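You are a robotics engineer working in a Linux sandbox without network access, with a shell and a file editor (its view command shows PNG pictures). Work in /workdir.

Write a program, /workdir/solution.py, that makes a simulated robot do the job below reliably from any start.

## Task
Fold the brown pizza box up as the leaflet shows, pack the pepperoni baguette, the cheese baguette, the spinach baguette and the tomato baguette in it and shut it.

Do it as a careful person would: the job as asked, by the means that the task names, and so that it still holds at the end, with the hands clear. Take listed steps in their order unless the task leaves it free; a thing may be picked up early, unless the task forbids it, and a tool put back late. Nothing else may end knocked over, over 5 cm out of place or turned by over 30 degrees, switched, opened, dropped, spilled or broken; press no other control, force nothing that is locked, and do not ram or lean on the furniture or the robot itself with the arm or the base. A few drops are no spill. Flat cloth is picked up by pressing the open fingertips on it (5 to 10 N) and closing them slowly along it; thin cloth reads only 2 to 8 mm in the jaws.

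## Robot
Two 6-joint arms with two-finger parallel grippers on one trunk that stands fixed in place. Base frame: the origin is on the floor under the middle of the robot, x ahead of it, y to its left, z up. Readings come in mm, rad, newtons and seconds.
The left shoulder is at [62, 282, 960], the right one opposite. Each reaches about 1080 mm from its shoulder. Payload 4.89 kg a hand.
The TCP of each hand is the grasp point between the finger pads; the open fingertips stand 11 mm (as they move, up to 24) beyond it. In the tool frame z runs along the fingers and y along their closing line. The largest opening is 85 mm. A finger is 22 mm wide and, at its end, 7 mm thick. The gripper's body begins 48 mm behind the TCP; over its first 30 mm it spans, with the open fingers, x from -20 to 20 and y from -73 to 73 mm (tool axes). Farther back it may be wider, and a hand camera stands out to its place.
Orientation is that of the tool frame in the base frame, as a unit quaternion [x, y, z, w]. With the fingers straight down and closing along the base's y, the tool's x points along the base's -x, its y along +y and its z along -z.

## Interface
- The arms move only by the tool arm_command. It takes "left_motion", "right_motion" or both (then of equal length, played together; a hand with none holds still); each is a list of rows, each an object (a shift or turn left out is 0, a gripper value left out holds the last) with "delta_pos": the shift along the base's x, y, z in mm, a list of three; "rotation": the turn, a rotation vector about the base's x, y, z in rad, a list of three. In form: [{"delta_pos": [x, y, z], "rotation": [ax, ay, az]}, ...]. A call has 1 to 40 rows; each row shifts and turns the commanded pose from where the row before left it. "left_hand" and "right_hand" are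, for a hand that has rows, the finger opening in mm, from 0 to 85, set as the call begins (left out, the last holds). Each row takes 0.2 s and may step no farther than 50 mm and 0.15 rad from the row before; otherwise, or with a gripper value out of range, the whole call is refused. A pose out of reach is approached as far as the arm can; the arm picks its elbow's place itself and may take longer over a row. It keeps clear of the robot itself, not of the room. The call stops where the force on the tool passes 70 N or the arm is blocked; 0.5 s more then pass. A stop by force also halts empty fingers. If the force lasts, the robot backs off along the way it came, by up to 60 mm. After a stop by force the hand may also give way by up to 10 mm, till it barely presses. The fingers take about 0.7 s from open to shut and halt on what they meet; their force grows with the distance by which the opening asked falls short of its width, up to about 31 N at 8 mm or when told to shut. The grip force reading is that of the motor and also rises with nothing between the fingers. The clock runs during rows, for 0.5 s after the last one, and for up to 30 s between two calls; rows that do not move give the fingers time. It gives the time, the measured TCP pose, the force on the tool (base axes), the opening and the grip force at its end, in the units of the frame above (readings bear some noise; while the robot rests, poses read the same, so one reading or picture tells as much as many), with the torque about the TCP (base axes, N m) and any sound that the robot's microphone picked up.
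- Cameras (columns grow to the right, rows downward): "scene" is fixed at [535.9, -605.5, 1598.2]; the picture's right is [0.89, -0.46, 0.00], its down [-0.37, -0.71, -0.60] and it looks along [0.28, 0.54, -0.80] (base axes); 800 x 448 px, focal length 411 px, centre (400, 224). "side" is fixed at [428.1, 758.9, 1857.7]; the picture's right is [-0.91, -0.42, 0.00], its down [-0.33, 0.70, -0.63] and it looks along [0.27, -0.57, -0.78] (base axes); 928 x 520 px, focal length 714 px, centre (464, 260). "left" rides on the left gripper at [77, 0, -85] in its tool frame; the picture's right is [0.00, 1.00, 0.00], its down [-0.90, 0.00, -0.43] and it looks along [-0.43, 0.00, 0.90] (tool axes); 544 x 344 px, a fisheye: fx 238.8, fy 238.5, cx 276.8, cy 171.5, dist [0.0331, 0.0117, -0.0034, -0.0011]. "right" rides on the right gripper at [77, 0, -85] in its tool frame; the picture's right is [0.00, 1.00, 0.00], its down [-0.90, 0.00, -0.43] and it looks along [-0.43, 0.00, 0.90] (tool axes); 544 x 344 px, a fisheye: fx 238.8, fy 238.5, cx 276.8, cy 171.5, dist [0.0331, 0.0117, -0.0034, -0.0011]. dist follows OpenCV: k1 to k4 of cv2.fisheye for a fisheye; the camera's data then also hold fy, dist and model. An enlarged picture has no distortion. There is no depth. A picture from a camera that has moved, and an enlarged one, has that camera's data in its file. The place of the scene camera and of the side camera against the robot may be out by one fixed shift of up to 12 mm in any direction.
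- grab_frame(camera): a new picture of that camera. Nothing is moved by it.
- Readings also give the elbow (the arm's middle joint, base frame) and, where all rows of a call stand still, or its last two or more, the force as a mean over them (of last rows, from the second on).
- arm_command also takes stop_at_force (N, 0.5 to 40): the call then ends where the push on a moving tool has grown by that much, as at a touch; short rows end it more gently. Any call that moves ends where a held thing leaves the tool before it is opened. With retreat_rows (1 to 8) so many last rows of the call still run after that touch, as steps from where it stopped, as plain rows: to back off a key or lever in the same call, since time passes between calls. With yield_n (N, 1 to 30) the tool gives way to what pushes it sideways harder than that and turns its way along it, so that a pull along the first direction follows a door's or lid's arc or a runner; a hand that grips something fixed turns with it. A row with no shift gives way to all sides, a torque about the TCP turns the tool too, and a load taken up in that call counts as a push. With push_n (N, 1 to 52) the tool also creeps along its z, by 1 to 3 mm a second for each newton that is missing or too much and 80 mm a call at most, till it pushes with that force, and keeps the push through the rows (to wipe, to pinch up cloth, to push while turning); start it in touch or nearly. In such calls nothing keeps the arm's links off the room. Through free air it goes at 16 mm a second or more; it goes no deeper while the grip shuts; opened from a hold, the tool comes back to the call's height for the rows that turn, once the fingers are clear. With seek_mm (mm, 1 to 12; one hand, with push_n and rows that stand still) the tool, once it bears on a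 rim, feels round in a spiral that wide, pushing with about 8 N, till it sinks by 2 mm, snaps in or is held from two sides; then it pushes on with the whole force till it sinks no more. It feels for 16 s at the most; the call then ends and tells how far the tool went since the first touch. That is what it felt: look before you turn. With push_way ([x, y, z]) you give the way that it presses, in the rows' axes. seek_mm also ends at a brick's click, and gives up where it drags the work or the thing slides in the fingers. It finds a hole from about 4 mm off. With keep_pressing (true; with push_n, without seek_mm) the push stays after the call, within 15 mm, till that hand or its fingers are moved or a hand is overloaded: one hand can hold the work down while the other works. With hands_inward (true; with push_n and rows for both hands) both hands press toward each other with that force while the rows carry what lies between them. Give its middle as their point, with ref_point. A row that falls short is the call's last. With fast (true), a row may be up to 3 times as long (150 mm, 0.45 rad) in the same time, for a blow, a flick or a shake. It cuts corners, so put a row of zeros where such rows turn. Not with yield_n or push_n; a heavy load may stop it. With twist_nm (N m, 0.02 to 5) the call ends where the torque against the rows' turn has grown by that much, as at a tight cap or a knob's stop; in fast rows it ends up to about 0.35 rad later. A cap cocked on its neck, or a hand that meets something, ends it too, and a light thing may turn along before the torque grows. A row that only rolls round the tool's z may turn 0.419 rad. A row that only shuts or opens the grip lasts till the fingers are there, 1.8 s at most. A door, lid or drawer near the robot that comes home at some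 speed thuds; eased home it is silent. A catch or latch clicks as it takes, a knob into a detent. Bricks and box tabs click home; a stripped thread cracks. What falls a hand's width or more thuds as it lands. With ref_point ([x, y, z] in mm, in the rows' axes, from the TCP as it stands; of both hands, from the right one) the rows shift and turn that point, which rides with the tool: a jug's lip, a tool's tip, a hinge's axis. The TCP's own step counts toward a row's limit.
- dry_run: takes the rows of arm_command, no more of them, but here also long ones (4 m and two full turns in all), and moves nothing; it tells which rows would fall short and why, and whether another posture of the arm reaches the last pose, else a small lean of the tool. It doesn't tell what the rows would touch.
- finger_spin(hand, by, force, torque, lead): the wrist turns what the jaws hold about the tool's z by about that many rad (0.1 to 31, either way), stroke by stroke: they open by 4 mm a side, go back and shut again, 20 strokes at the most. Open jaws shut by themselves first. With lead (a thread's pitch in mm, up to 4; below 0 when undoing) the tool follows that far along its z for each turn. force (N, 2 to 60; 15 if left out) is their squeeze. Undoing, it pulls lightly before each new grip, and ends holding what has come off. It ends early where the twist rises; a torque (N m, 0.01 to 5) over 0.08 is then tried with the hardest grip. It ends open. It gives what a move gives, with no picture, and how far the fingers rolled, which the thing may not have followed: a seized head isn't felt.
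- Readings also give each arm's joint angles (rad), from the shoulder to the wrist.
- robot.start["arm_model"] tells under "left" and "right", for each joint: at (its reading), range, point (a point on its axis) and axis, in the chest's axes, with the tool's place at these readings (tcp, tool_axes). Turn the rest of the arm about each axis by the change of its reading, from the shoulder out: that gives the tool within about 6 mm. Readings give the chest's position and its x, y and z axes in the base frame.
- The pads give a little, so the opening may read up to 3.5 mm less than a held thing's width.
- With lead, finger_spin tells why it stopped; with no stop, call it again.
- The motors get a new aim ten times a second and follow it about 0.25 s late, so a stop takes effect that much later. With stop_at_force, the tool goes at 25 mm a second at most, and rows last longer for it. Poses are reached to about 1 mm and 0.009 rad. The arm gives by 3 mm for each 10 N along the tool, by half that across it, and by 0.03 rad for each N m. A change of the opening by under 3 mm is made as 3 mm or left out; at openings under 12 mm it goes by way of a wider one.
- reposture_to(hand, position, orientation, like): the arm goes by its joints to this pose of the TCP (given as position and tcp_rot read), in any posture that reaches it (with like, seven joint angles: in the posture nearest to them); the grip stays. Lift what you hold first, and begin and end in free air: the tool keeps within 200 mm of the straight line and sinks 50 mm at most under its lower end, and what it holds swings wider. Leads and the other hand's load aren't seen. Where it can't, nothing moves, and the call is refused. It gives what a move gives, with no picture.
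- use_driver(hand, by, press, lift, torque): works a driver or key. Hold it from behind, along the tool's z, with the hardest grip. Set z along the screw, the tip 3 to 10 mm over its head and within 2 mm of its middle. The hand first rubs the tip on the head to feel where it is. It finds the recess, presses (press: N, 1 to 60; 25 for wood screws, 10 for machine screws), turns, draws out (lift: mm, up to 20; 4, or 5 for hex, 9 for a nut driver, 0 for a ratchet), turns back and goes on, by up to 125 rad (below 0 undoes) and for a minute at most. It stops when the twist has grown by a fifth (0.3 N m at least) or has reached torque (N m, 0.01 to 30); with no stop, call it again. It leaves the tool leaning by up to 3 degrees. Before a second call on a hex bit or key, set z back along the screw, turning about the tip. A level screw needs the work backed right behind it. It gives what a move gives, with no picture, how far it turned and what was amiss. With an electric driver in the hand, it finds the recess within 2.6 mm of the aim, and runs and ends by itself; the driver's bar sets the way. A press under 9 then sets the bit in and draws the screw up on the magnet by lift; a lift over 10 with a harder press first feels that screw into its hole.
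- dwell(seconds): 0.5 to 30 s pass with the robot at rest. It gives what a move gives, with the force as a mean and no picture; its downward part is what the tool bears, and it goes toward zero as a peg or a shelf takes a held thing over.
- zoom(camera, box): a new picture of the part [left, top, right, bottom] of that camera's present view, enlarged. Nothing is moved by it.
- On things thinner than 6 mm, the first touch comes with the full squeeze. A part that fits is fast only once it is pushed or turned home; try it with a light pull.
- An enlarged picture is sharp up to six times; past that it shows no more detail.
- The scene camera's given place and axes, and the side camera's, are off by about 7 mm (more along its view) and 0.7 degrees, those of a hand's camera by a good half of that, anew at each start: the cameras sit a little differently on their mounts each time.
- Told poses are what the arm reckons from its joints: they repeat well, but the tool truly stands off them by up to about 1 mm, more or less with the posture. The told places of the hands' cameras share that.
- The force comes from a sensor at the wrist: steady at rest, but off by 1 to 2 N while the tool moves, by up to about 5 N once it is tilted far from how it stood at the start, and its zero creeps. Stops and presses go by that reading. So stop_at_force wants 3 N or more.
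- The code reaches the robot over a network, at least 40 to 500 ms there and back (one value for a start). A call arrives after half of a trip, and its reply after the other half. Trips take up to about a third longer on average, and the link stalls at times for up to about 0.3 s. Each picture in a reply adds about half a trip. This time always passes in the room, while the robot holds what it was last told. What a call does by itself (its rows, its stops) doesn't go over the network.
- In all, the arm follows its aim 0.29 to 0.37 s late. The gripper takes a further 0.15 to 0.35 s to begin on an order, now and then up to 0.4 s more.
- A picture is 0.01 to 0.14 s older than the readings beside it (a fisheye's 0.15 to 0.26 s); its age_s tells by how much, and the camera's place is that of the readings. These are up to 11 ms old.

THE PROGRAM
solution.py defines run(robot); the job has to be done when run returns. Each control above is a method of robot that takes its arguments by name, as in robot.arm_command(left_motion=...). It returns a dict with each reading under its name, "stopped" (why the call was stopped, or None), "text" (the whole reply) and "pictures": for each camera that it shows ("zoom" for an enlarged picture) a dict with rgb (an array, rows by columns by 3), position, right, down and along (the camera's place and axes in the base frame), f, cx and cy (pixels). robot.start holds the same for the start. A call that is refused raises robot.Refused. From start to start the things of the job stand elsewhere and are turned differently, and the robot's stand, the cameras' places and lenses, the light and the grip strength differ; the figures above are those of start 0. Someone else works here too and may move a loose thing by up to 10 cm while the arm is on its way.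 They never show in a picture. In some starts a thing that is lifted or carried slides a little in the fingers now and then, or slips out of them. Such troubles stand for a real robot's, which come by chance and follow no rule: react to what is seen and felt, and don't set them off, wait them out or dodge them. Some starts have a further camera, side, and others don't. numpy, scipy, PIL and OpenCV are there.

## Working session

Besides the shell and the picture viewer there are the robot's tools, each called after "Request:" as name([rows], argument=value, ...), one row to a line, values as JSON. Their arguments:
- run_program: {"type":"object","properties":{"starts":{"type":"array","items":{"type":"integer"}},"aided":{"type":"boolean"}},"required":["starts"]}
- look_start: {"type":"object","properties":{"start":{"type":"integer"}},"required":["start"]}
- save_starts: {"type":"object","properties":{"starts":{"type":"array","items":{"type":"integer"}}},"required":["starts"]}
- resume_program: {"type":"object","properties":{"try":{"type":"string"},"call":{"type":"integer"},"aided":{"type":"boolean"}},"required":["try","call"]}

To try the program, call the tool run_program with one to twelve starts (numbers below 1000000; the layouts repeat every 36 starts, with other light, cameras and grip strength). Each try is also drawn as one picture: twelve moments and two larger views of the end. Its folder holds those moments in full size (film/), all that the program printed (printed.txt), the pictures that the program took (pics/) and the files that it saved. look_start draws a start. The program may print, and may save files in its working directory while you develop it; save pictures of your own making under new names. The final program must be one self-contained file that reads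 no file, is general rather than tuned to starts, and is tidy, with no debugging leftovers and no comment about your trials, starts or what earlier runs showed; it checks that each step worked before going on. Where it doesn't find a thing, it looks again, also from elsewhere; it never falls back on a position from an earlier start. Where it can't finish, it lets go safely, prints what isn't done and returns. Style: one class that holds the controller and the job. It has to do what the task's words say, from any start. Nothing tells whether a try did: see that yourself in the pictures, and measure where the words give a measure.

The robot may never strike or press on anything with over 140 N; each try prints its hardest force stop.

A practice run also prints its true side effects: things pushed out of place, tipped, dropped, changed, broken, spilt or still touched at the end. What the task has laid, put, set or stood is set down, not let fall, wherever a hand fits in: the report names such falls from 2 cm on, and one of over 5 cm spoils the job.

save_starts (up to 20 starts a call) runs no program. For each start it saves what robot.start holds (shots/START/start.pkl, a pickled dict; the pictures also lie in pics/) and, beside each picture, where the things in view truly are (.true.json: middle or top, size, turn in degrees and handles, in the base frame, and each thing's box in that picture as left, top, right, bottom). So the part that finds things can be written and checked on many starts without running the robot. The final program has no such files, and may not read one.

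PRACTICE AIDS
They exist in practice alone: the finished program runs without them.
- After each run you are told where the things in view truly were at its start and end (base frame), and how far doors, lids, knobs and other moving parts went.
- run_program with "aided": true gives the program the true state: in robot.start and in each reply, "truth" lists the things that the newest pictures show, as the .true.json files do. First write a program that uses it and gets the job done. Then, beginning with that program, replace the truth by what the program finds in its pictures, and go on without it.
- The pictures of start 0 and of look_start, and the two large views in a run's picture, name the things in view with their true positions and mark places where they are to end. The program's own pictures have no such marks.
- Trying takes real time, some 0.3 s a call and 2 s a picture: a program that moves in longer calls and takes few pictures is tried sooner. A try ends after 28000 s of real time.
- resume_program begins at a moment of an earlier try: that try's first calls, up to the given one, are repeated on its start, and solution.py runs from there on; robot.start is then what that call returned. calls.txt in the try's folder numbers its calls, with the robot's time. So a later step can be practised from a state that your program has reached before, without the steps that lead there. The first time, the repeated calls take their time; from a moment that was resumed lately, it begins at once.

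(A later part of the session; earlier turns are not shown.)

```bash
cd /workdir && cat src/d_scene.py src/e_plan.py src/f_paths.py
```

```text
    # ------------------------------------------------------------------ seeing the table and what stands on it

    def table_map(self, view, image, height=0):
        """An image of the view, laid flat on a level plane over the table."""
        return sample(image, self.camera(view), GRID + UP * height)

    def find_table_edge(self, views):
        """The table's near edge: the unit vector into the table, and the edge's offset along it."""
        origin, axes = box_frame(self.place)
        local = (GRID - origin) @ axes
        covered = np.uint8((np.abs(local[..., 0]) < 195) & (np.abs(local[..., 1] + 73) < 295))
        board = self.board.mean(0) + 1.2 * (self.board - self.board.mean(0))
        cv2.fillConvexPoly(covered, np.int32((board - GRID[0, 0])[:, 1::-1] / 4), 1)
        slopes = np.array([np.gradient(cv2.GaussianBlur(self.table_map(v, np.log(v['grey'] + 6)), (5, 5), 1.3)) for v in views])
        slope = np.ma.median(np.ma.masked_invalid(slopes), axis=0).filled(0)
        keep = (covered == 0) & (np.isfinite(slopes[:, 0]).sum(0) >= 2)
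        spots, slope = GRID[keep] - origin, slope[:, keep].T
        best = (0, None, None)
        for angle in np.arange(-75, 75.1, 0.5):
            inward = vec(cos(angle), sin(angle), 0)
            votes = np.clip(slope @ inward[:2] - np.abs(slope @ vec(inward[1], -inward[0])), 0, 0.08)
            totals, ticks = np.histogram(spots @ inward, np.arange(-370, -60, 2.0), weights=votes)
            totals = np.convolve(totals, [1, 2, 3, 3, 2, 1], 'same') * (ticks[1:] < (self.board.mean(0) - origin) @ inward - 50)
            if totals.max() > best[0]:
                best = totals.max(), inward, ticks[totals.argmax()] + origin @ inward
        if best[0] < 15:
            raise Unfinished('the table edge was not found')
        return best[1:]

    def find_board(self, views):
        """The corners of the blue board that lies nearest to the robot, or None."""
        blue = np.fmax.reduce([self.table_map(v, v['log'][..., 2] - v['log'][..., 0], BOARD_TOP) for v in views]) > 0.8
        blue = cv2.morphologyEx(blue.astype(np.uint8), cv2.MORPH_CLOSE, np.ones((5, 5)))
        count, labels = cv2.connectedComponents(blue)
        boards = []
        for label in range(1, count):
            shape = cv2.minAreaRect(GRID[labels == label][:, :2].astype(np.float32))
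            if 130 < min(shape[1]) < 230 and 250 < max(shape[1]) < 400:
                boards.append(np.column_stack([cv2.boxPoints(shape), np.full(4, TABLE + BOARD_TOP)]))
        return min(boards, key=lambda corners: np.linalg.norm(corners.mean(0)[:2]), default=None)

    def find_obstacles(self, first, second):
        """Points of the tall things on the table, by matching two views of one camera."""
        old, new = (view['grey'].astype(np.uint8) for view in (first, second))
        clear = cv2.erode(np.isfinite(first['card']).astype(np.uint8), np.ones((3, 3)))
        marks = cv2.goodFeaturesToTrack(old, 900, 0.01, 4, mask=clear)
        eyes = [self.camera(view) for view in (first, second)]
        ways = rays(eyes[0], marks[:, 0])
        guess = project(eyes[1], eyes[0]['position'] + 650 * ways).astype(np.float32)[:, None]
        track = dict(winSize=(11, 11), maxLevel=2, flags=cv2.OPTFLOW_USE_INITIAL_FLOW)
        there = cv2.calcOpticalFlowPyrLK(old, new, marks, guess.copy(), **track)[0]
        back = cv2.calcOpticalFlowPyrLK(new, old, there, there + marks - guess, **track)[0]
        others, base = rays(eyes[1], there[:, 0]), eyes[1]['position'] - eyes[0]['position']
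        normal = np.cross(ways, others)
        depth = (np.cross(base, others) * normal).sum(1) / ((normal ** 2).sum(1) + 1e-12)
        points = eyes[0]['position'] + depth[:, None] * ways
        sound = (np.linalg.norm(back - marks, axis=2)[:, 0] < 0.4) & (np.linalg.norm(project(eyes[1], points) - there[:, 0], axis=1) < 0.7)
        inward, offset = self.edge
        points = points[sound & (depth > 250) & (depth < 1200) & (points @ inward > offset + 250)
                        & (points[:, 2] > TABLE + 45) & (points[:, 2] < TABLE + 320)]
        return points[cKDTree(points).query(points, 4)[0][:, -1] < 45] if len(points) > 4 else points[:0]

    def food(self, view, grid):
        """How much each point of a level grid looks like a baguette: warm, on the board but not blue, or in the box but unlike card."""
        log, cam = view['log'], self.camera(view)
        food, redness = np.clip((log[..., :2].max(2) - log[..., 2]) / 0.12 - 0.8, 0, 1), log[..., 0] - log[..., 1]
        box = self.covered(view, self.place, self.folds)
        food[cv2.dilate(box, np.ones((9, 9))) > 0] = 0
        inside = (cv2.erode(box, np.ones((7, 7))) > 0) & ~view['hidden']
        if inside.any():
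            off = redness[inside] - np.median(redness[inside])
            food[inside] = np.clip(np.maximum(-off - 0.04, off - 0.15) / 0.05, 0, 1)
        food, blueness = (sample(np.where(view['hidden'], np.nan, image), cam, grid) for image in (food, log[..., 2] - log[..., 0]))
        blue = (blueness > 0.7) & (np.linalg.norm(grid - self.board.mean(0), axis=2) < 190)
        blue = cv2.morphologyEx(np.uint8(blue), cv2.MORPH_OPEN, np.ones((3, 3)))
        if blue.any():
            board = cv2.erode(cv2.fillConvexPoly(blue, cv2.convexHull(cv2.findNonZero(blue)), 1), np.ones((7, 7)))
            food = np.fmax(food, board * np.clip((0.35 - blueness) / 0.3, 0, 1))
        food = np.nan_to_num(food)
        for outline in cv2.findContours(cv2.morphologyEx(np.uint8(food > 0.3), cv2.MORPH_CLOSE, np.ones((3, 3))), cv2.RETR_LIST,
                                        cv2.CHAIN_APPROX_SIMPLE)[0]:
            if 0 < cv2.contourArea(outline, True) < 1500:
                cv2.fillPoly(food, [outline], 1)
        return food

    def find_baguettes(self, view, around, span):
        """The level baguettes about a point, at its height: the middle, the way along, and a score for each topping."""
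        ticks, steps = np.arange(-span, span + 1, 2.0), np.arange(-80, 81, 2.0)
        grid = around + ticks[:, None, None] * EX + ticks[:, None] * EY
        food = self.food(view, grid) * (grid @ self.edge[0] > self.edge[1] - 40)

        def outside(points, way):
            return np.hypot(np.maximum(np.abs(points @ way) - 46, 0), np.maximum(np.abs(points @ np.cross(UP, way)) - 4, 0)) - 19

        ways, kernels, found = [vec(cos(angle), sin(angle), 0) for angle in range(0, 180, 3)], [], []
        for way in ways:
            distance = outside(steps[:, None, None] * EX + steps[:, None] * EY, way)
            body, ring = np.clip(-distance / 2, 0, 1), np.clip(np.minimum(distance, 10 - distance) / 2, 0, 1)
            kernels.append(body / body.sum() - ring / ring.sum())
        for _ in range(7):
            scores = np.array([cv2.filter2D(food, -1, kernel, borderType=cv2.BORDER_CONSTANT) for kernel in kernels])
            if scores.max() < 0.45:
                break
            angle, *cell = np.unravel_index(scores.argmax(), scores.shape)
            middle, way = grid[tuple(cell)], ways[angle]
            food[outside(grid - middle, way) < 3] = 0
            top = sample(view['log'], self.camera(view), middle + 6 * UP + np.arange(-56, 57, 2.0)[:, None, None] * way
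                         + np.arange(-12, 13, 2.0)[:, None] * np.cross(UP, way))
            redness = np.nan_to_num(top[..., 0] - top[..., 1])
            red, green = cv2.blur(redness, (5, 5)).max(), -np.percentile(redness, 15)
            if green > -0.06:
                found.append((middle, way, {'pepperoni': 2 * red, 'tomato': red, 'cheese': 0, 'spinach': 4 * green}))
        return found
    # ------------------------------------------------------------------ finding room to work

    def map_room(self):
        """Tabulate the distance to the board and to the tall things, whose lower parts are carried on to the table."""
        low = self.obstacles[self.obstacles[:, 2] < TABLE + 130]
        feet = low - (low[:, 2:] - TABLE) * (UP + 0.4 * self.edge[0])
        a, b, _, d = self.board
        board = [a + (b - a) * u + (d - a) * v for u in np.linspace(0, 1, 30) for v in np.linspace(0, 1, 30)]
        self.room = []
        for points in (np.vstack([self.obstacles, feet, (low + feet) / 2]), np.array(board)):
            free = np.ones(ROOM_CELLS, bool)
            free[self.cells(points)] = False
            self.room.append(distance_transform_edt(free) * ROOM_CELL)
        self.room = np.minimum(self.room[0] - 20, self.room[1] + 5)

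    @staticmethod
    def cells(points):
        index = np.clip(np.rint((points - ROOM_CORNER) / ROOM_CELL).astype(int), 0, np.array(ROOM_CELLS) - 1)
        return index[..., 0], index[..., 1], index[..., 2]

    def balls(self, hand, position, rot):
        """For poses in the base frame: the middles of the balls that cover the hand, its wrist and its arm."""
        centre, zero, across = self.wrist(hand, position, rot[..., 2])
        knuckle, aside = centre + 100 * zero, SIDE[hand] * 134 * across
        out = knuckle + aside - self.base[hand]
        span = np.linalg.norm(out, axis=-1, keepdims=True)
        along = (425 ** 2 - 392 ** 2 + span ** 2) / (2 * span)
        upper = (along * out + np.sqrt(np.maximum(425 ** 2 - along ** 2, 0)) * np.cross(out, across)) / span
        arm = [out + share * (upper - out) for share in (0, 0.25, 0.5, 0.75, 1)] + [upper - aside, 0.7 * upper - aside]
        return np.stack([position + rot @ spot for spot in HAND_BALLS] + [centre, knuckle] + [self.base[hand] + spot for spot in arm], -2)

    def margin(self, hand, position, rot, others=None):
        """How far poses stay from the ends of the arm's reach, from the things around and from the other arm's balls."""
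        balls, count = self.balls(hand, position, rot), len(HAND_BALLS)
        stretch = np.linalg.norm(balls[:, count + 2] - self.base[hand], axis=1)
        limits = [1.5 * (817 - stretch), stretch - 180, np.linalg.norm((balls[:, count] - self.base[hand])[:, :2], axis=1) - 295,
                  3 * (172 - np.abs(self.roll(hand, position, rot))), (self.room[self.cells(balls)] - RADII).min(1)]
        if others is not None:
            squares = (balls ** 2).sum(2)[:, :, None] + (others ** 2).sum(2)[:, None] - 2 * balls @ others.transpose(0, 2, 1)
            gaps = np.sqrt(np.abs(squares)) - RADII - RADII[:, None]
            gaps[:, count:, count:] -= 46
            gaps[:, :count, :count] = AMPLE
            limits.append(gaps.min((1, 2)))
        return np.min(limits, axis=0)

    @staticmethod
    def placed(pose, places):
        """A pose in the box frame as poses in the base frame, for several places of the box."""
        axes = Rotation.from_euler('z', places[:, 2:], degrees=True).as_matrix()
        return np.column_stack([places[:, :2], np.full(len(places), TABLE)]) + axes @ pose[0], axes @ pose[1]

    def ease(self, hand, ways, places, beside=None, ample=AMPLE, cost=0.5):
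        """The least margin for each way (a list of poses) and place of the box, with the other hand in the pose beside."""
        others = beside and self.balls(OTHER[hand], *self.placed(beside, places))
        margins = [np.min([self.margin(hand, *self.placed(pose, places), others) for pose in way], axis=0) for way in ways]
        return np.minimum(margins, ample) - cost * np.arange(len(ways))[:, None]

    def easiest(self, hand, ways):
        """The way to take: the first that leaves ample margin, else the one that leaves most."""
        return ways[self.ease(hand, ways, self.place[None], self.local(self.aim[OTHER[hand]])).argmax()]

    def comfort(self, stint, places):
        """The least margin for each way of holding the box and each place, while the other hand does its tasks."""
        holder, holds, tasks = stint
        return np.array([np.min([own] + [self.ease(OTHER[holder], ways, places, hold[-1]).max(0) for ways in tasks], axis=0)
                         for hold, own in zip(holds, self.ease(holder, holds, places))])

    def choose_place(self, stint, carrier, chores, bother):
        """The place near the present one that best suits a stint, and chores that one hand does alone."""
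        ticks = np.arange(-275, 276, 25.0)
        places = self.place + np.array(list(itertools.product(ticks, ticks, np.arange(-112, 113, 7.0))))
        places = places[(places[:, 2] > -95) & (places[:, 2] < 60) | (places == self.place).all(1)]

        def spread(points, where):
            origins, axes = self.placed((np.zeros(3), np.eye(3)), where)
            return origins[:, None] + points @ axes.transpose(0, 2, 1)

        def journey():
            return [self.place + share * (places - self.place) for share in np.linspace(0, 1, 6)]

        inward, offset = self.edge
        borne = [(x, y, 0) for x in (-119, 119) for y in (-86, 86)] + ([] if 'back' in self.folds else [(40, -220, 0)])
        overhang = (-5 if 'flap' in self.folds else 10 if self.fixed else 40) + 8 * (places == self.place).all(1)
        places = places[(spread(np.array(borne, float), places) @ inward).min(1) > offset - overhang]
        rim = np.maximum(np.vstack([self.rim(self.folds, 40)[0], *panel_corners(self.folds)]), (-np.inf, -np.inf, BOARD_TOP))
        gaps = [self.room[self.cells(spread(rim, where))].min(1) for where in journey()]
        keep = np.min(gaps, axis=0) >= np.minimum(gaps[0], AMPLE)
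        places, score = places[keep], np.minimum(gaps[-1][keep], AMPLE)
        if not len(places):
            raise Unfinished('there is no room to work on the box')
        change = places - self.place
        effort = 0.03 * np.linalg.norm(change[:, :2], axis=1) + 0.08 * np.abs(change[:, 2]) + bother * change.any(1)
        for hand, ways in [stint[:2], *((OTHER[stint[0]], ways) for ways in stint[2]), *chores]:
            score = np.minimum(score, self.ease(hand, ways, places).max(0))
            places, score, effort = (values[score > score.max() - 45] for values in (places, score, effort))
        carrying = np.min([self.ease(carrier, self.carry_ways(carrier), where) for where in journey()], axis=0).max(0)
        score = np.minimum(score, np.where(effort > 0, 4 * carrying + 20, AMPLE))
        return places[(np.minimum(score, self.comfort(stint, places).max(0)) - effort).argmax()]

    # ------------------------------------------------------------------ the hands' paths, in the box frame

    @staticmethod
    def hold_ways(hand, y, turns=(0, 22, 44)):
        """Both fingertips on the base, the hand leaning away from the other one."""
        aways = [(angle, turn(UP, SIDE[hand] * angle) @ EY * SIDE[hand]) for angle in turns]
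        return [[tool_pose((0.8 * angle, y, height), leaning(away, 35, -away), fingertip(50)) for height in (110, 20, -3)]
                for angle, away in aways]

    @staticmethod
    def carry_ways(hand):
        """The right hand's fingers astride the near side, or the left hand's astride the front wall."""
        x, y, along = (0, 83, -EX) if hand == 'left' else (-120, -10, -EY)
        return [[tool_pose((x, y, height), leaning(along, lean, along)) for height in (130, 22 + lean / 5)] for lean in (0, 12, 24)]

    @staticmethod
    def lifter(out, camera_side, opening):
        """Axes and working pad of an open hand that takes a flat panel by the edge that faces out."""
        axes = leaning(out, np.degrees(5 / opening), camera_side)
        return axes, pad_toward(out, axes, opening)

    def side_pose(self, x, angle, short=0, lap=0):
        """The pad at the edge of a side that stands at this angle, so far short of it and so far down its face."""
        reach = (53 - short, max(53 - 0.3 * short - lap / max(sin(angle), 1e-3), 0)) if angle <= 90 else (53 - lap, 53 - lap)
        return tool_pose((x * (119 + reach[0] * cos(angle)), -20, reach[1] * sin(angle)), *self.lifter(x * EX, -EY, 85))

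    @staticmethod
    def ear_ways(x, y):
        """The shut fingers sweep low round an ear's crease.  They never lean toward it: pushed at its top, it jams."""
        ways, back = [], 3 - 3 * x
        for along in (8, 16, 24, 30):
            axes = tool_axes(vec(sin(back), -y * sin(along), -cos(back) * cos(along)), y * EY)
            sweep = [tool_pose((x * (119.8 - 46 * sin(a) + 14 * cos(a)), y * (83.2 + 46 * cos(a) + 14 * sin(a)), 16), axes)
                     for a in np.linspace(-35, 135 if y > 0 else 148, 21)]
            ways.append([shifted(sweep[0], 85 * UP), *sweep, *sweep[-2:9:-2], shifted(sweep[11], 85 * UP)])
        return ways

    def front_pose(self, angle, radius):
        """The pad at the far edge of the front wall's three panels, seen from their crease."""
        return tool_pose((0, 86.5 + radius * cos(angle), radius * sin(angle)), *self.lifter(EY, -EX, 50))

    @staticmethod
    def roll_in_pose(y, z, lean, opening):
        """The open hand that rolls the inner wall over with the pad that is farther in."""
        axes = leaning(EY, lean, -EX)
        return tool_pose((0, y, z), axes, pad_toward(-EY, axes, opening))

    @staticmethod
    def lid_frame(back, lid):
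        """The middle of the lid's crease, the way along the lid from it, and the normal of the lid's inner face."""
        along = [vec(0, -cos(angle), sin(angle)) for angle in (back, back + lid, back + lid + 90)]
        return vec(0, -86.5, 1.5) + 53.2 * along[0], along[1], along[2]

    def flap_pose(self, back, lid, flap=0, depth=26):
        """The fingers on both faces of the lid's flap, so deep over its edge."""
        crease, along, _ = self.lid_frame(back, lid)
        out = self.lid_frame(back, lid + flap)[1]
        return tool_pose(crease + 163.3 * along + (42.6 - depth) * out, tool_axes(-out, -EX))

    def fork_pose(self, x, back, lid, wing, height=120):
        """The fingers, coming down along the lid, on both faces of a wing."""
        crease, along, normal = self.lid_frame(back, lid)
        out = x * EX * cos(wing) + normal * sin(wing)
        return tool_pose(crease + x * 114.6 * EX + height * along + 33 * out, tool_axes(-along, -x * out))

    def squeeze_pose(self, x, back, lid, inset, height, opening, swing, away=0):
        """One pad behind the lid and the other swung round to press a wing onto the lid's inner face."""
        crease, along, normal = self.lid_frame(back, lid)
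        fingers, across = -(along * cos(35) + x * EX * sin(35)), x * EX * cos(35) - along * sin(35)
        span, sideways = across * cos(swing) + normal * sin(swing), normal * cos(swing) - across * sin(swing)
        point = crease + x * EX * (114.6 - inset) + height * along - 1.5 * normal - 10 * sideways + opening / 2 * span - away * fingers
        return tool_pose(point, tool_axes(fingers, x * sideways), fingertip(opening))

    @staticmethod
    def nudge_pose(y, z, lean):
        """The corner of the shut fingertips at a point before the box, the hand leaning away from it."""
        return tool_pose((0, y, z), leaning(EY, lean, EY), vec(-9, 0, 23.5))

    def lid_push_pose(self, back, lid, height, lean=55, away=2):
        """The open hand's leading pad on the lid's outer face."""
        crease, along, normal = self.lid_frame(back, lid)
        axes = leaning(-EY, lean, -EX)
        return tool_pose(crease + height * along - away * normal, axes, pad_toward(EY, axes, 76))

    def straddle_pose(self, rise):
        """One pad keeps the back wall upright while the other holds the lid down at this angle over the box."""
        along, normal = vec(cos(rise), sin(rise)), vec(-sin(rise), cos(rise))
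        gap = vec(1.7, 9.7) + 0.5 * normal
        height = np.sqrt((gap @ along) ** 2 - gap @ gap + 76 ** 2) - gap @ along
        lean = np.degrees(np.arctan2(*(gap + height * along)[::-1]))
        return self.lid_push_pose(90, 90 - rise, height, min(lean, 55), 0.5)

    @staticmethod
    def grip_pose(middle, way, grip, side, camera):
        """The fingers round a baguette whose underside has this middle, leaning to one end and to one side."""
        offset, along, across, skew = grip
        lengthwise = turn(UP, side * skew) @ way
        back = unit(UP + np.tan(np.radians(along)) * lengthwise + side * np.tan(np.radians(across)) * np.cross(UP, lengthwise))
        point = middle + offset * way + (5 + 8 * sin(along) + 24 * sin(across)) * UP
        return tool_pose(point, tool_axes(-back, camera * lengthwise), fingertip(46))

    # A stint: the hand that holds the box down, its ways to do so, and for each task of the other hand the possible ways.

    def ear_tasks(self, y):
        return [[[way[k] for k in (0, 1, 11, 21, -1)] for way in self.ear_ways(x, y)] for x in (1, -1)]

    def side_stint(self, x):
        side = [shifted(self.side_pose(x, 0), 110 * UP), self.side_pose(x, 0), self.side_pose(x, 150)]
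        return 'left', self.hold_ways('left', 50), [[side]] + (self.ear_tasks(-1) if x > 0 else [])

    def front_stint(self):
        wall = [self.front_pose(0, 116), self.front_pose(115, 76), self.roll_in_pose(178, 62, 20, 58), self.roll_in_pose(76, 11, 0, 12)]
        return 'right', self.hold_ways('right', -55, (0, 20, -20)), [[wall]] + self.ear_tasks(1)

    def back_stint(self):
        path = [tool_pose((0, -352, 100), *self.lifter(-EY, -EX, 85))] + [self.flap_pose(back, 22) for back in (13, 50, 91)]
        return 'left', self.hold_ways('left', 10), [[path + [self.flap_pose(55, 12, 0, -30)]]]

    def wing_stint(self, x):
        path = [self.fork_pose(x, 50, 12, wing) for wing in np.linspace(0, 115, 9)] + [self.fork_pose(x, 40, 11, 0, 230)]
        path += [self.squeeze_pose(x, 58, 11, swing / 2, 135, 44, swing) for swing in np.linspace(30, 90, 5)]
        path += [self.squeeze_pose(x, *pose) for pose in ((26, 11, 15, 140, 64, 30, 100), (26, 11, 15, 140, 64, 30), (38, 11, 30, 128, 64, 90, 110))]
        return 'left', self.hold_ways('left', -5), [[path]]

    def flap_stint(self):
        path = [self.flap_pose(40, 11, *pose) for pose in ((0, -40), (0, 26), (32, 26), (64, 26), (96, 26), (55, -40))]
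        return 'left', self.hold_ways('left', 15), [[path]]

    def packing_ways(self):
        return [[self.grip_pose(vec(x, -3, z), EY, GRIPS[0], 1, camera) for x in (-55, 55) for z in (3, 100)] for camera in (1, -1)]

    def shut_stint(self):
        path = [self.lid_push_pose(39, 15, 240, 55, 50), self.lid_push_pose(39, 15, 150, 55, 30), self.straddle_pose(50), self.straddle_pose(1)]
        return 'left', [[self.nudge_pose(*pose) for pose in ((135, 135, 35), (90, 42, 45), (55, 120, 10), (72, 66, 28))]], [[path]]
```

```bash
cd /workdir && cat src/g_fold.py
```

```text
    # ------------------------------------------------------------------ keeping track of the box

    def survey(self):
        """Find the blank, the table's edge, the board and what stands behind them."""
        def views_from(x, y, z, lean):
            goals = {hand: (vec(x, SIDE[hand] * y, z), leaning(-EX, lean, -EX)) for hand in HANDS}
            self.drive({hand: self.glide(hand, self.aim[hand], goals[hand]) for hand in HANDS}, dict.fromkeys(HANDS, 85), rest=3)
            return [self.look(hand) for hand in HANDS]

        views = views_from(520, 280, 1120, 10)
        for x, y, z, lean in ((600, 200, 1100, 10), (640, 380, 1150, 15), (480, 180, 1180, 15)):
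            views += views_from(x, y, z, lean)
            guesses = self.search_box(views[-2:], vec(x + 160, -100, 0), {}, 340, range(-72, 73, 6))
            self.place, _, share = max((self.fit_box(views, guess, {}, (16, 10, 6)) for guess in guesses), key=lambda fit: fit[2])
            self.board = self.find_board(views)
            if share > 0.25 and self.board is not None:
                break
        else:
            raise Unfinished('the blank and the board were not both found')
        self.edge = self.find_table_edge(views)
        pairs = zip(views_from(630, 200, 1110, 40), views_from(630, 255, 1110, 40))
        self.obstacles = np.vstack([self.find_obstacles(*pair) for pair in pairs])
        self.map_room()

    def locate(self, hand, earlier=(), load=()):
        """Bring the box's place and folds up to date, trying each outcome of the last step; tell how far it had moved."""
        for span, enough in ((130, 0.6), (170, 0.55), (200, 0.42)):
            views = [self.look(hand, load), *earlier]
            starts = [(self.place, outcome) for outcome in self.outcomes]
            for search in (False, True):
                if search:
                    starts += [(place, outcome) for outcome in self.outcomes
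                               for place in self.search_box(views[:1], self.place, {**self.folds, **outcome}, span, range(-30, 31, 6))]
                fits = [(*self.fit_box(views, place, {**self.folds, **outcome}, doubtful=outcome), outcome is not self.outcomes[0])
                        for place, outcome in starts]
                if max(fit[2] for fit in fits) > 0.7:
                    break
            fits = [fit for fit in fits if fit[2] > enough]
            if fits:
                before, self.outcomes = self.place, [{}]
                self.place, self.folds = min(fits, key=lambda fit: sum(self.mismatch(view, *fit[:2]) for view in views) + 120 * fit[3])[:2]
                if self.stint and np.linalg.norm(self.spot(self.stint[0], fingertip(50)) - self.held_at) > 25:
                    raise Blocked('the box has slid under the hand that holds it')
                return np.linalg.norm((self.place - before) * (1, 1, 3))
            position, rot = self.aim[hand]
            self.drive({hand: [(position + 40 * unit(self.base[hand] - position) + 70 * UP, rot)]}, rest=3)
        raise Unfinished('the box was lost from sight')

    def hover(self, hand, pose, opening=None, load=()):
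        """Bring the hand to a pose over the box, and keep to that pose if the box proves to lie elsewhere."""
        for _ in range(4):
            self.fly(hand, pose, opening, rest=3)
            if self.locate(hand, load=load) < 12:
                return

    def overlook(self, hand, point, camera_side=-EX, opening=None):
        """Hold the hand over a point, leaning toward its shoulder as far as its reach asks."""
        foot = vec(point[0], point[1], 0)
        home = (self.local((self.base[hand], np.eye(3)))[0] - foot) * (1, 1, 0)
        ways = [[tool_pose(foot - point[2] * axes[:, 2] / cos(lean), axes)]
                for lean in (0, 7, 14, 21, 28, 35) for axes in [leaning(home, lean, camera_side)]]
        self.fly(hand, self.easiest(hand, ways)[0], opening, rest=3)

    def view_blank(self):
        """Let each hand view the flat blank with its camera turned three ways; tell whether it lay still."""
        views = []
        for hand, y in (('right', -130), ('left', 20)):
            self.park(OTHER[hand])
            for angle, height in ((-80, 220), (0, 150), (80, 220)):
                self.overlook(hand, (-20, y + 0.9 * angle, height), turn(UP, angle) @ -EX, 85)
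                views.append(self.look(hand))
                place, _, share = self.fit_box(views[-1:], self.place, {}, (16, 10, 6))
                if share < 0.25 or np.linalg.norm((place - self.place)[:2]) > 28:
                    self.locate(hand)
                    return False
        self.calibrate(views)
        return True

    def calibrate_hands(self):
        self.persist(None, 'the blank could not be measured', self.view_blank)

    # ------------------------------------------------------------------ holding and shifting the box

    def make_room(self, stint, chores=()):
        """If need be, carry the box by a wall to where the arms can best do a stint and some chores."""
        hand = 'left' if self.fixed else 'right'
        ways = self.carry_ways(hand)
        for bother in (8, 18, 25):
            goal = self.choose_place(stint, hand, chores, bother)
            if (goal == self.place).all():
                return
            self.park(OTHER[hand])
            self.rise(hand, 150)
            above, astride = ways[self.ease(hand, ways, np.linspace(self.place, goal, 6)).min(1).argmax()]
            self.hover(hand, above, 40)
            self.follow(hand, [shifted(astride, 45 * UP)], rest=0)
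            if self.follow(hand, [astride], rest=0, stop_at_force=8) and 1 < self.grip(hand, 0) < 14:
                places = np.linspace(self.place, goal, int(np.linalg.norm((goal - self.place) * (1, 1, 3)) / 12) + 2)
                self.drive({hand: zip(*self.placed(shifted(astride, UP / 2), places))})
                self.place = goal
            self.grip(hand, 40)
            self.follow(hand, [above], rest=0)
            self.overlook(hand, (-30, 0, 190))
            self.locate(hand)

    def set_up(self, stint):
        """Bring the box within reach, and press its base onto the table until that hand is next moved."""
        hand, ways, _ = stint
        self.stint = None
        self.rise(hand, 130)
        self.park(OTHER[hand])
        if self.folds.get(('side', -1), 0) > 70:
            self.make_room(stint)
            self.park(OTHER[hand])
        above, near, through = ways[self.comfort(stint, self.place[None]).argmax()]
        self.hover(hand, above, 50)
        self.follow(hand, [shifted(near, 45 * UP)], rest=0)
        self.creep(hand, [near])
        self.follow(hand, [through], step=5, rest=0, stop_at_force=4)
        self.follow(hand, [], rest=5, push_n=30 if self.fixed else 40, push_way=[0, 0, -1], keep_pressing=True)
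        self.held_at = self.spot(hand, fingertip(50))
        if self.force(hand)[2] < 18 or abs(self.held_at[2] - 3) > 12:
            raise Blocked('the box could not be held down')
        self.stint = stint

    def persist(self, stint, what, step, *args):
        """Do a step, which tells whether it worked, up to four times, with the box held down if there is a stint."""
        for _ in range(4):
            try:
                if stint is not None and stint is not self.stint:
                    self.set_up(stint)
                if step(*args):
                    return
            except Blocked:
                self.let_go()
        raise Unfinished(what)

    def let_go(self):
        """Ease the fingers off whatever they hold, and lift both hands clear; the one that holds the box down goes last."""
        holder, self.stint = self.stint and self.stint[0], None
        for hand in sorted(HANDS, key=lambda hand: hand == holder):
            self.aim[hand] = self.pose(hand)
            with contextlib.suppress(Blocked):
                if hand != holder:
                    self.grip(hand, min(self.opening(hand) + 25, 85))
                    self.drive({hand: [shifted(self.aim[hand], -55 * self.aim[hand][1][:, 2])]}, rest=0)
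                self.rise(hand, 130)

    # ------------------------------------------------------------------ folding

    def feel_edge(self, hand, pose, out, tip, push):
        """Set the pad down beside a flat edge and press on that; tell how far off the edge is, and the pad's preload."""
        self.follow(hand, [shifted(pose, 6 * out + 7.5 * UP)], rest=3)
        idle = self.force(hand) @ out
        self.follow(hand, [shifted(pose, 6 * out - 3.5 * UP)], step=2, rest=0, stop_at_force=3)
        edge = pose[0] + pose[1] @ tip
        shift = -3 * out + UP * max(self.spot(hand, tip)[2] - edge[2], -2)
        for _ in range(5):
            self.follow(hand, [shifted(pose, shift)], step=3)
            missing = push - (self.force(hand) @ out - idle)
            if missing < 0.15 * push:
                preload = (self.spot(hand, tip) - edge - shift) @ out
                return shift + preload * out, preload
            shift -= out * min(3, missing / 2.2)
        raise Blocked('the edge of the card was not felt')

    def fold_side(self, x):
        """Ease a side's edge up with a pad's friction, then push it well over so that it stays upright."""
        name, shift, preload = ('side', x), np.zeros(3), 4
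        self.hover('right', shifted(self.side_pose(x, 0, -6), 110 * UP), 85)
        self.outcomes = [{name: angle, ('ear', x, 1): -angle / 7, ('ear', x, -1): -angle / 7} for angle in (86, 45, 0)]

        def stroke(poses, rest=2):
            self.follow('right', [shifted(self.side_pose(x, *pose), shift) for pose in poses], rest=rest)

        if self.folds.get(name, 0) < 10:
            shift, preload = self.feel_edge('right', self.side_pose(x, 0), x * EX, self.lifter(x * EX, -EY, 85)[1], 14)
            stroke([(angle, preload) for angle in np.linspace(3, 30, 9)])
            stroke([(30, -3), (0, -4)], 0)
        else:
            stroke([(0, -6)], 0)
        stroke([(a, np.interp(a, (10, 20, 50), (0, preload, 1)), min(12, 0.69 * a)) for a in np.linspace(10, 90, 17)])
        stroke([(angle, 0, 12) for angle in np.linspace(95, 152, 10)])
        self.wait(8)
        stroke([(angle, 0, 12) for angle in (152, 137, 122, 106, 91, 70)] + [(60, -8, 12)], 0)
        self.rise('right', 130)
        self.overlook('right', (x * 60, -20, 130), -EY)
        self.locate('right')
        return self.folds[name] > 70

    def fold_ear(self, hand, x, y):
        """Push an ear round with the shut fingers, well past square."""
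        name, path = ('ear', x, y), self.easiest(hand, self.ear_ways(x, y))
        self.hover(hand, path[0], 0)
        self.outcomes = [{name: angle} for angle in (80, 20, -10)]
        self.follow(hand, path[1:2])
        if self.follow(hand, path[1:22], stop_at_force=10):
            self.wait(6)
            self.follow(hand, path[22:], rest=0)
        self.rise(hand, 115)
        self.overlook(hand, (x * 40, y * 70, 120), y * EY)
        self.locate(hand)
        return self.folds[name] > 50

    def raise_front(self):
        """Ease the front wall's far edge up with a pad's friction, then curl the wall over the ears."""
        self.hover('left', shifted(self.front_pose(0, 116), 110 * UP), 50)
        self.outcomes = [{'front': angle, 'top': angle} for angle in (42, 15, 0)]
        shift, preload = np.zeros(3), 4

        def stroke(poses, rest=2):
            self.follow('left', [shifted(self.front_pose(*pose), shift) for pose in poses], rest=rest)

        def curl(angles):
            return [(a, np.interp(a, (0, 22, 45, 70, 90, 110, 122), (110 - preload, 108 - preload, 97, 89, 83, 78, 74))) for a in angles]

        if self.folds.get('front', 0) < 10:
            shift, preload = self.feel_edge('left', self.front_pose(0, 110), EY, self.lifter(EY, -EX, 50)[1], 14)
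            stroke(curl(np.linspace(3, 30, 11)), 8)
            stroke([(27, 108), (15, 113)], 0)
        stroke([(0, 115)])
        stroke(curl(np.linspace(0, 105, 28)), 0)
        with contextlib.suppress(Blocked):
            stroke(curl(np.linspace(109, 122, 4)))
        self.wait(5)
        stroke([(110, 82), (95, 90), (80, 110), (64, 145)], 0)
        self.overlook('left', (0, 110, 140))
        self.locate('left')
        return self.folds['front'] + self.folds['top'] > 50

    def roll_front(self):
        """Catch the front wall, tighten its top crease close in between the fingers, then roll the inner wall down."""
        if self.folds.get('inner', 0) < 20:
            opening, catch = 58, ((178, 125, 20), (178, 62, 20), (158, 70, 25), (140, 80, 30), (118, 87, 30), (95, 90, 30), (68, 86, 30))
        else:
            opening, catch = 40, ((115, 125, 35), (115, 61, 35), (92, 62, 35), (78, 66, 32))
        self.fly('left', self.roll_in_pose(*catch[0], opening), opening)
        self.follow('left', [self.roll_in_pose(*catch[1], opening)])
        self.follow('left', [self.roll_in_pose(*pose, opening) for pose in catch[2:]], step=8, rest=0)
        for pose in ((56, 74, 27, 50), (62, 62, 22, 36), (67, 51, 15, 24), (65, 57, 20, 27), (50, 55, 20, 42),
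                     (45, 38, 13, 47), (48, 27, 8, 45), (58, 17, 3, 34), (68, 13, 0, 23), (76, 11, 0, 12))[opening < 50:]:
            self.follow('left', [self.roll_in_pose(*pose)], pose[3], step=6)

    def lock_front(self):
        """Roll the inner wall down over the ears, then pinch and rock the double wall until its tabs click home."""
        self.clicks, self.outcomes = 0, [CURLED, {'front': 42, 'top': 42, 'inner': 0}, LOCKED]
        self.roll_front()
        self.grip('left', 0)
        y, rocking = 81, ()
        for _ in range(14):
            gap = self.opening('left')
            rocking = ROCK_WIDE if gap > 14.5 else ROCK_DOWN if gap < 10.5 and rocking is ROCK_NARROW else ROCK_NARROW
            for lean, z in rocking:
                self.follow('left', [tool_pose((0, y, z), leaning(EY, lean, -EX), vec(0, 0, 14))])
                y = np.clip(y + np.clip((self.force('left')[1] + 4) / 8, -1, 1), 76, 88)
            if self.clicks > 1 or self.opening('left') < 5:
                break
        locked = self.clicks > 0 and 5 < self.opening('left') < 12
        self.grip('left', 30)
        self.rise('left', 150)
        self.folds.update(LOCKED if locked else CURLED)
        if locked:
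            self.fixed, self.outcomes = set(self.folds), [{}]
        return locked

    def check_lid(self):
        """Look at the raised lid from above its face and from above its edge; tell the angles of back wall and lid."""
        self.rise('right', 300)
        self.overlook('right', (0, -130, 290), -EX, 85)
        first = self.look('right')
        self.overlook('right', (0, -270, 300))
        self.outcomes = [{'back': self.folds.get('back', 0), 'lid': self.folds.get('lid', 0), **outcome} for outcome in self.outcomes]
        self.locate('right', [first])
        return self.folds['back'], self.folds['lid']

    def scoop_lid(self, flat):
        """Ease the lid's far end up if it lies flat, and slip a pad under it to lift it between the fingers."""
        def end(lid, short=0):
            crease, along, _ = self.lid_frame(0.55 * lid, lid)
            return crease + (205.9 - short) * along

        axes, tip = self.lifter(-EY, -EX, 85)
        if flat:
            shift, preload = self.feel_edge('right', tool_pose(end(0) - 1.5 * UP, axes, tip), -EY, tip, 9)
            self.follow('right', [tool_pose(end(lid, preload) - 1.5 * UP + shift, axes, tip) for lid in np.linspace(0, 21, 14)], rest=6)
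            self.follow('right', [tool_pose((0, -365, 120), axes, tip)])
        tip = pad_toward(-EY, axes, 60)
        self.follow('right', [tool_pose((0, y, z), leaning(-EY, 35, -EX), tip) for y, z in ((-352, 60), (-352, 6))], 60)
        self.follow('right', [tool_pose((0, -333, 6), leaning(-EY, 35, -EX), tip)])
        self.follow('right', [tool_pose(end(lid) + 24 * axes[:, 2], axes, tip)
                              for lid in np.linspace(6, 18, 6) for axes in [leaning(-EY, 35 + 0.8 * lid, -EX)]])
        self.follow('right', [self.flap_pose(13, 22, 3)], 0, rest=6)

    def raise_lid(self):
        """Pinch the lid's far end and pull it over so that the back wall is creased; slowly while that meets the ears."""
        back, lid = self.check_lid() if 'back' in self.folds else (0, 0)
        if back + lid < 30:
            self.hover('right', tool_pose((0, -352, 130), *self.lifter(-EY, -EX, 85)), 85)
        self.outcomes = [{'back': back, 'lid': lid} for back, lid in ((40, 12), (20, 12), (2, 8), (0, 0))]
        if back + lid < 30:
            self.scoop_lid(back + lid < 3)
        else:
            self.fly('right', self.flap_pose(back, lid, 0, -50), 76, rest=0)
            self.follow('right', [self.flap_pose(back, lid)])
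            self.grip('right', 0)
        if self.opening('right') > 1.5:
            self.follow('right', [self.flap_pose(angle, 22) for angle in (*np.arange(max(back, 16), 55, 1.5), *np.linspace(57, 91, 11))])
            self.wait(6)
            self.follow('right', [self.flap_pose(*angles) for angles in np.linspace((88, 22), (55, 12), 7)])
            self.grip('right', 70)
            self.follow('right', [self.flap_pose(55, 12, 0, -30)], rest=0)
        return self.check_lid()[0] > 28

    def fold_wing(self, x):
        """Roll a wing in between the fingers, then squeeze it onto the lid so that it stays square."""
        name, (back, lid) = ('wing', x), self.check_lid()
        start, ahead = min(self.folds.get(name, 0), 64), max(58, back + lid - 5)
        self.outcomes = [{name: angle} for angle in (90, 55, 0)]

        def fork(poses, opening=None, rest=2):
            self.follow('right', [self.fork_pose(x, pose[0], lid, *pose[1:]) for pose in poses], opening, rest=rest)

        def squeeze(poses, rest=2):
            self.follow('right', [self.squeeze_pose(x, *pose) for pose in poses], poses[-1][4], rest=rest)

        if start < 40:
            self.fly('right', self.fork_pose(x, back, lid, start, 250), 76, rest=0)
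            fork([(back, start)], rest=0)
            fork([(back + 4, start), (back + 8, start)], 0, 5)
            fork([(back + 8, wing) for wing in np.linspace(start + 8, 115, 16)])
            self.wait(3)
            fork([(back + 8, wing) for wing in np.linspace(108, 64, 6)] + [(back + 2, 64)], rest=0)
            self.grip('right', 36)
            fork([(back + 2, 64, 230)], rest=0)
        self.fly('right', self.squeeze_pose(x, back - 12, lid, 15, 140, 64, 30, 100), 64, rest=0)
        squeeze([(back - 12, lid, 15, 140, 64, 30)])
        squeeze([(*angles, 15, 140, 64, 30) for angles in np.linspace((back - 2, lid), (ahead, 11), 3)])
        squeeze([(ahead, 11, 13, 138, 54, 35), (ahead, 11, 12, 136, 44, 40)])
        squeeze([(ahead, 11, inset, 135, 44, swing) for inset, swing in np.linspace((15, 43), (30, 52), 4)])
        squeeze([(ahead, 11, inset, height, 33, swing) for inset, height, swing in np.linspace((30, 134, 58), (50, 128, 90), 7)])
        squeeze([(ahead, 11, 50, 128, 23, 90)], 4)
        self.wait(7)
        squeeze([(ahead, 11, 50, 128, 76, 90)], 4)
        squeeze([(back, lid, 30, 128, 76, 90), (back, lid, 30, 128, 76, 90, 110)], 0)
        self.check_lid()
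        return self.folds[name] > 83

    def fold_flap(self):
        """Pinch the flap and roll it in."""
        (back, lid), start = self.check_lid(), self.folds.get('flap', 0)
        self.outcomes = [{'flap': angle} for angle in (55, 25, 0)]
        self.fly('right', self.flap_pose(back, lid, start, -50), 76, rest=0)
        self.follow('right', [self.flap_pose(back, lid, start)])
        if self.grip('right', 0) > 1.5:
            self.follow('right', [self.flap_pose(back, lid, flap) for flap in np.linspace(start + 8, 96, 13)])
            self.wait(5)
            self.follow('right', [self.flap_pose(back, lid, flap) for flap in np.linspace(90, 55, 6)])
            start = 55
        self.grip('right', 45)
        self.follow('right', [self.flap_pose(back, lid, start, -40)], rest=0)
        self.check_lid()
        return self.folds['flap'] > 38

    def fold_sides(self):
        """Step 2 of the leaflet.  The first side gives a grip by which to bring the rest within reach."""
        for x in (-1, 1):
            self.persist(self.side_stint(x), 'a side is not folded up', self.fold_side, x)

    def fold_ears(self):
        """Step 3 of the leaflet."""
        for y, hand, stint in ((-1, 'right', self.stint or self.side_stint(1)), (1, 'left', self.front_stint())):
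            for x in (-y, y):
                self.persist(stint, 'an ear is not folded in', self.fold_ear, hand, x, y)

    def fold_front(self):
        """Steps 4 and 5 of the leaflet."""
        stint = self.stint or self.front_stint()
        self.persist(stint, 'the front wall is not folded up', self.raise_front)
        self.persist(stint, 'the inner wall is not locked', self.lock_front)

    def fold_back(self):
        """Step 6 of the leaflet."""
        self.persist(self.back_stint(), 'the back wall is not folded up', self.raise_lid)

    def fold_lid(self):
        """Step 7 of the leaflet."""
        for x in (-1, 1):
            self.persist(self.wing_stint(x), 'a wing of the lid is not folded in', self.fold_wing, x)
        self.persist(self.flap_stint(), 'the flap of the lid is not folded in', self.fold_flap)
```

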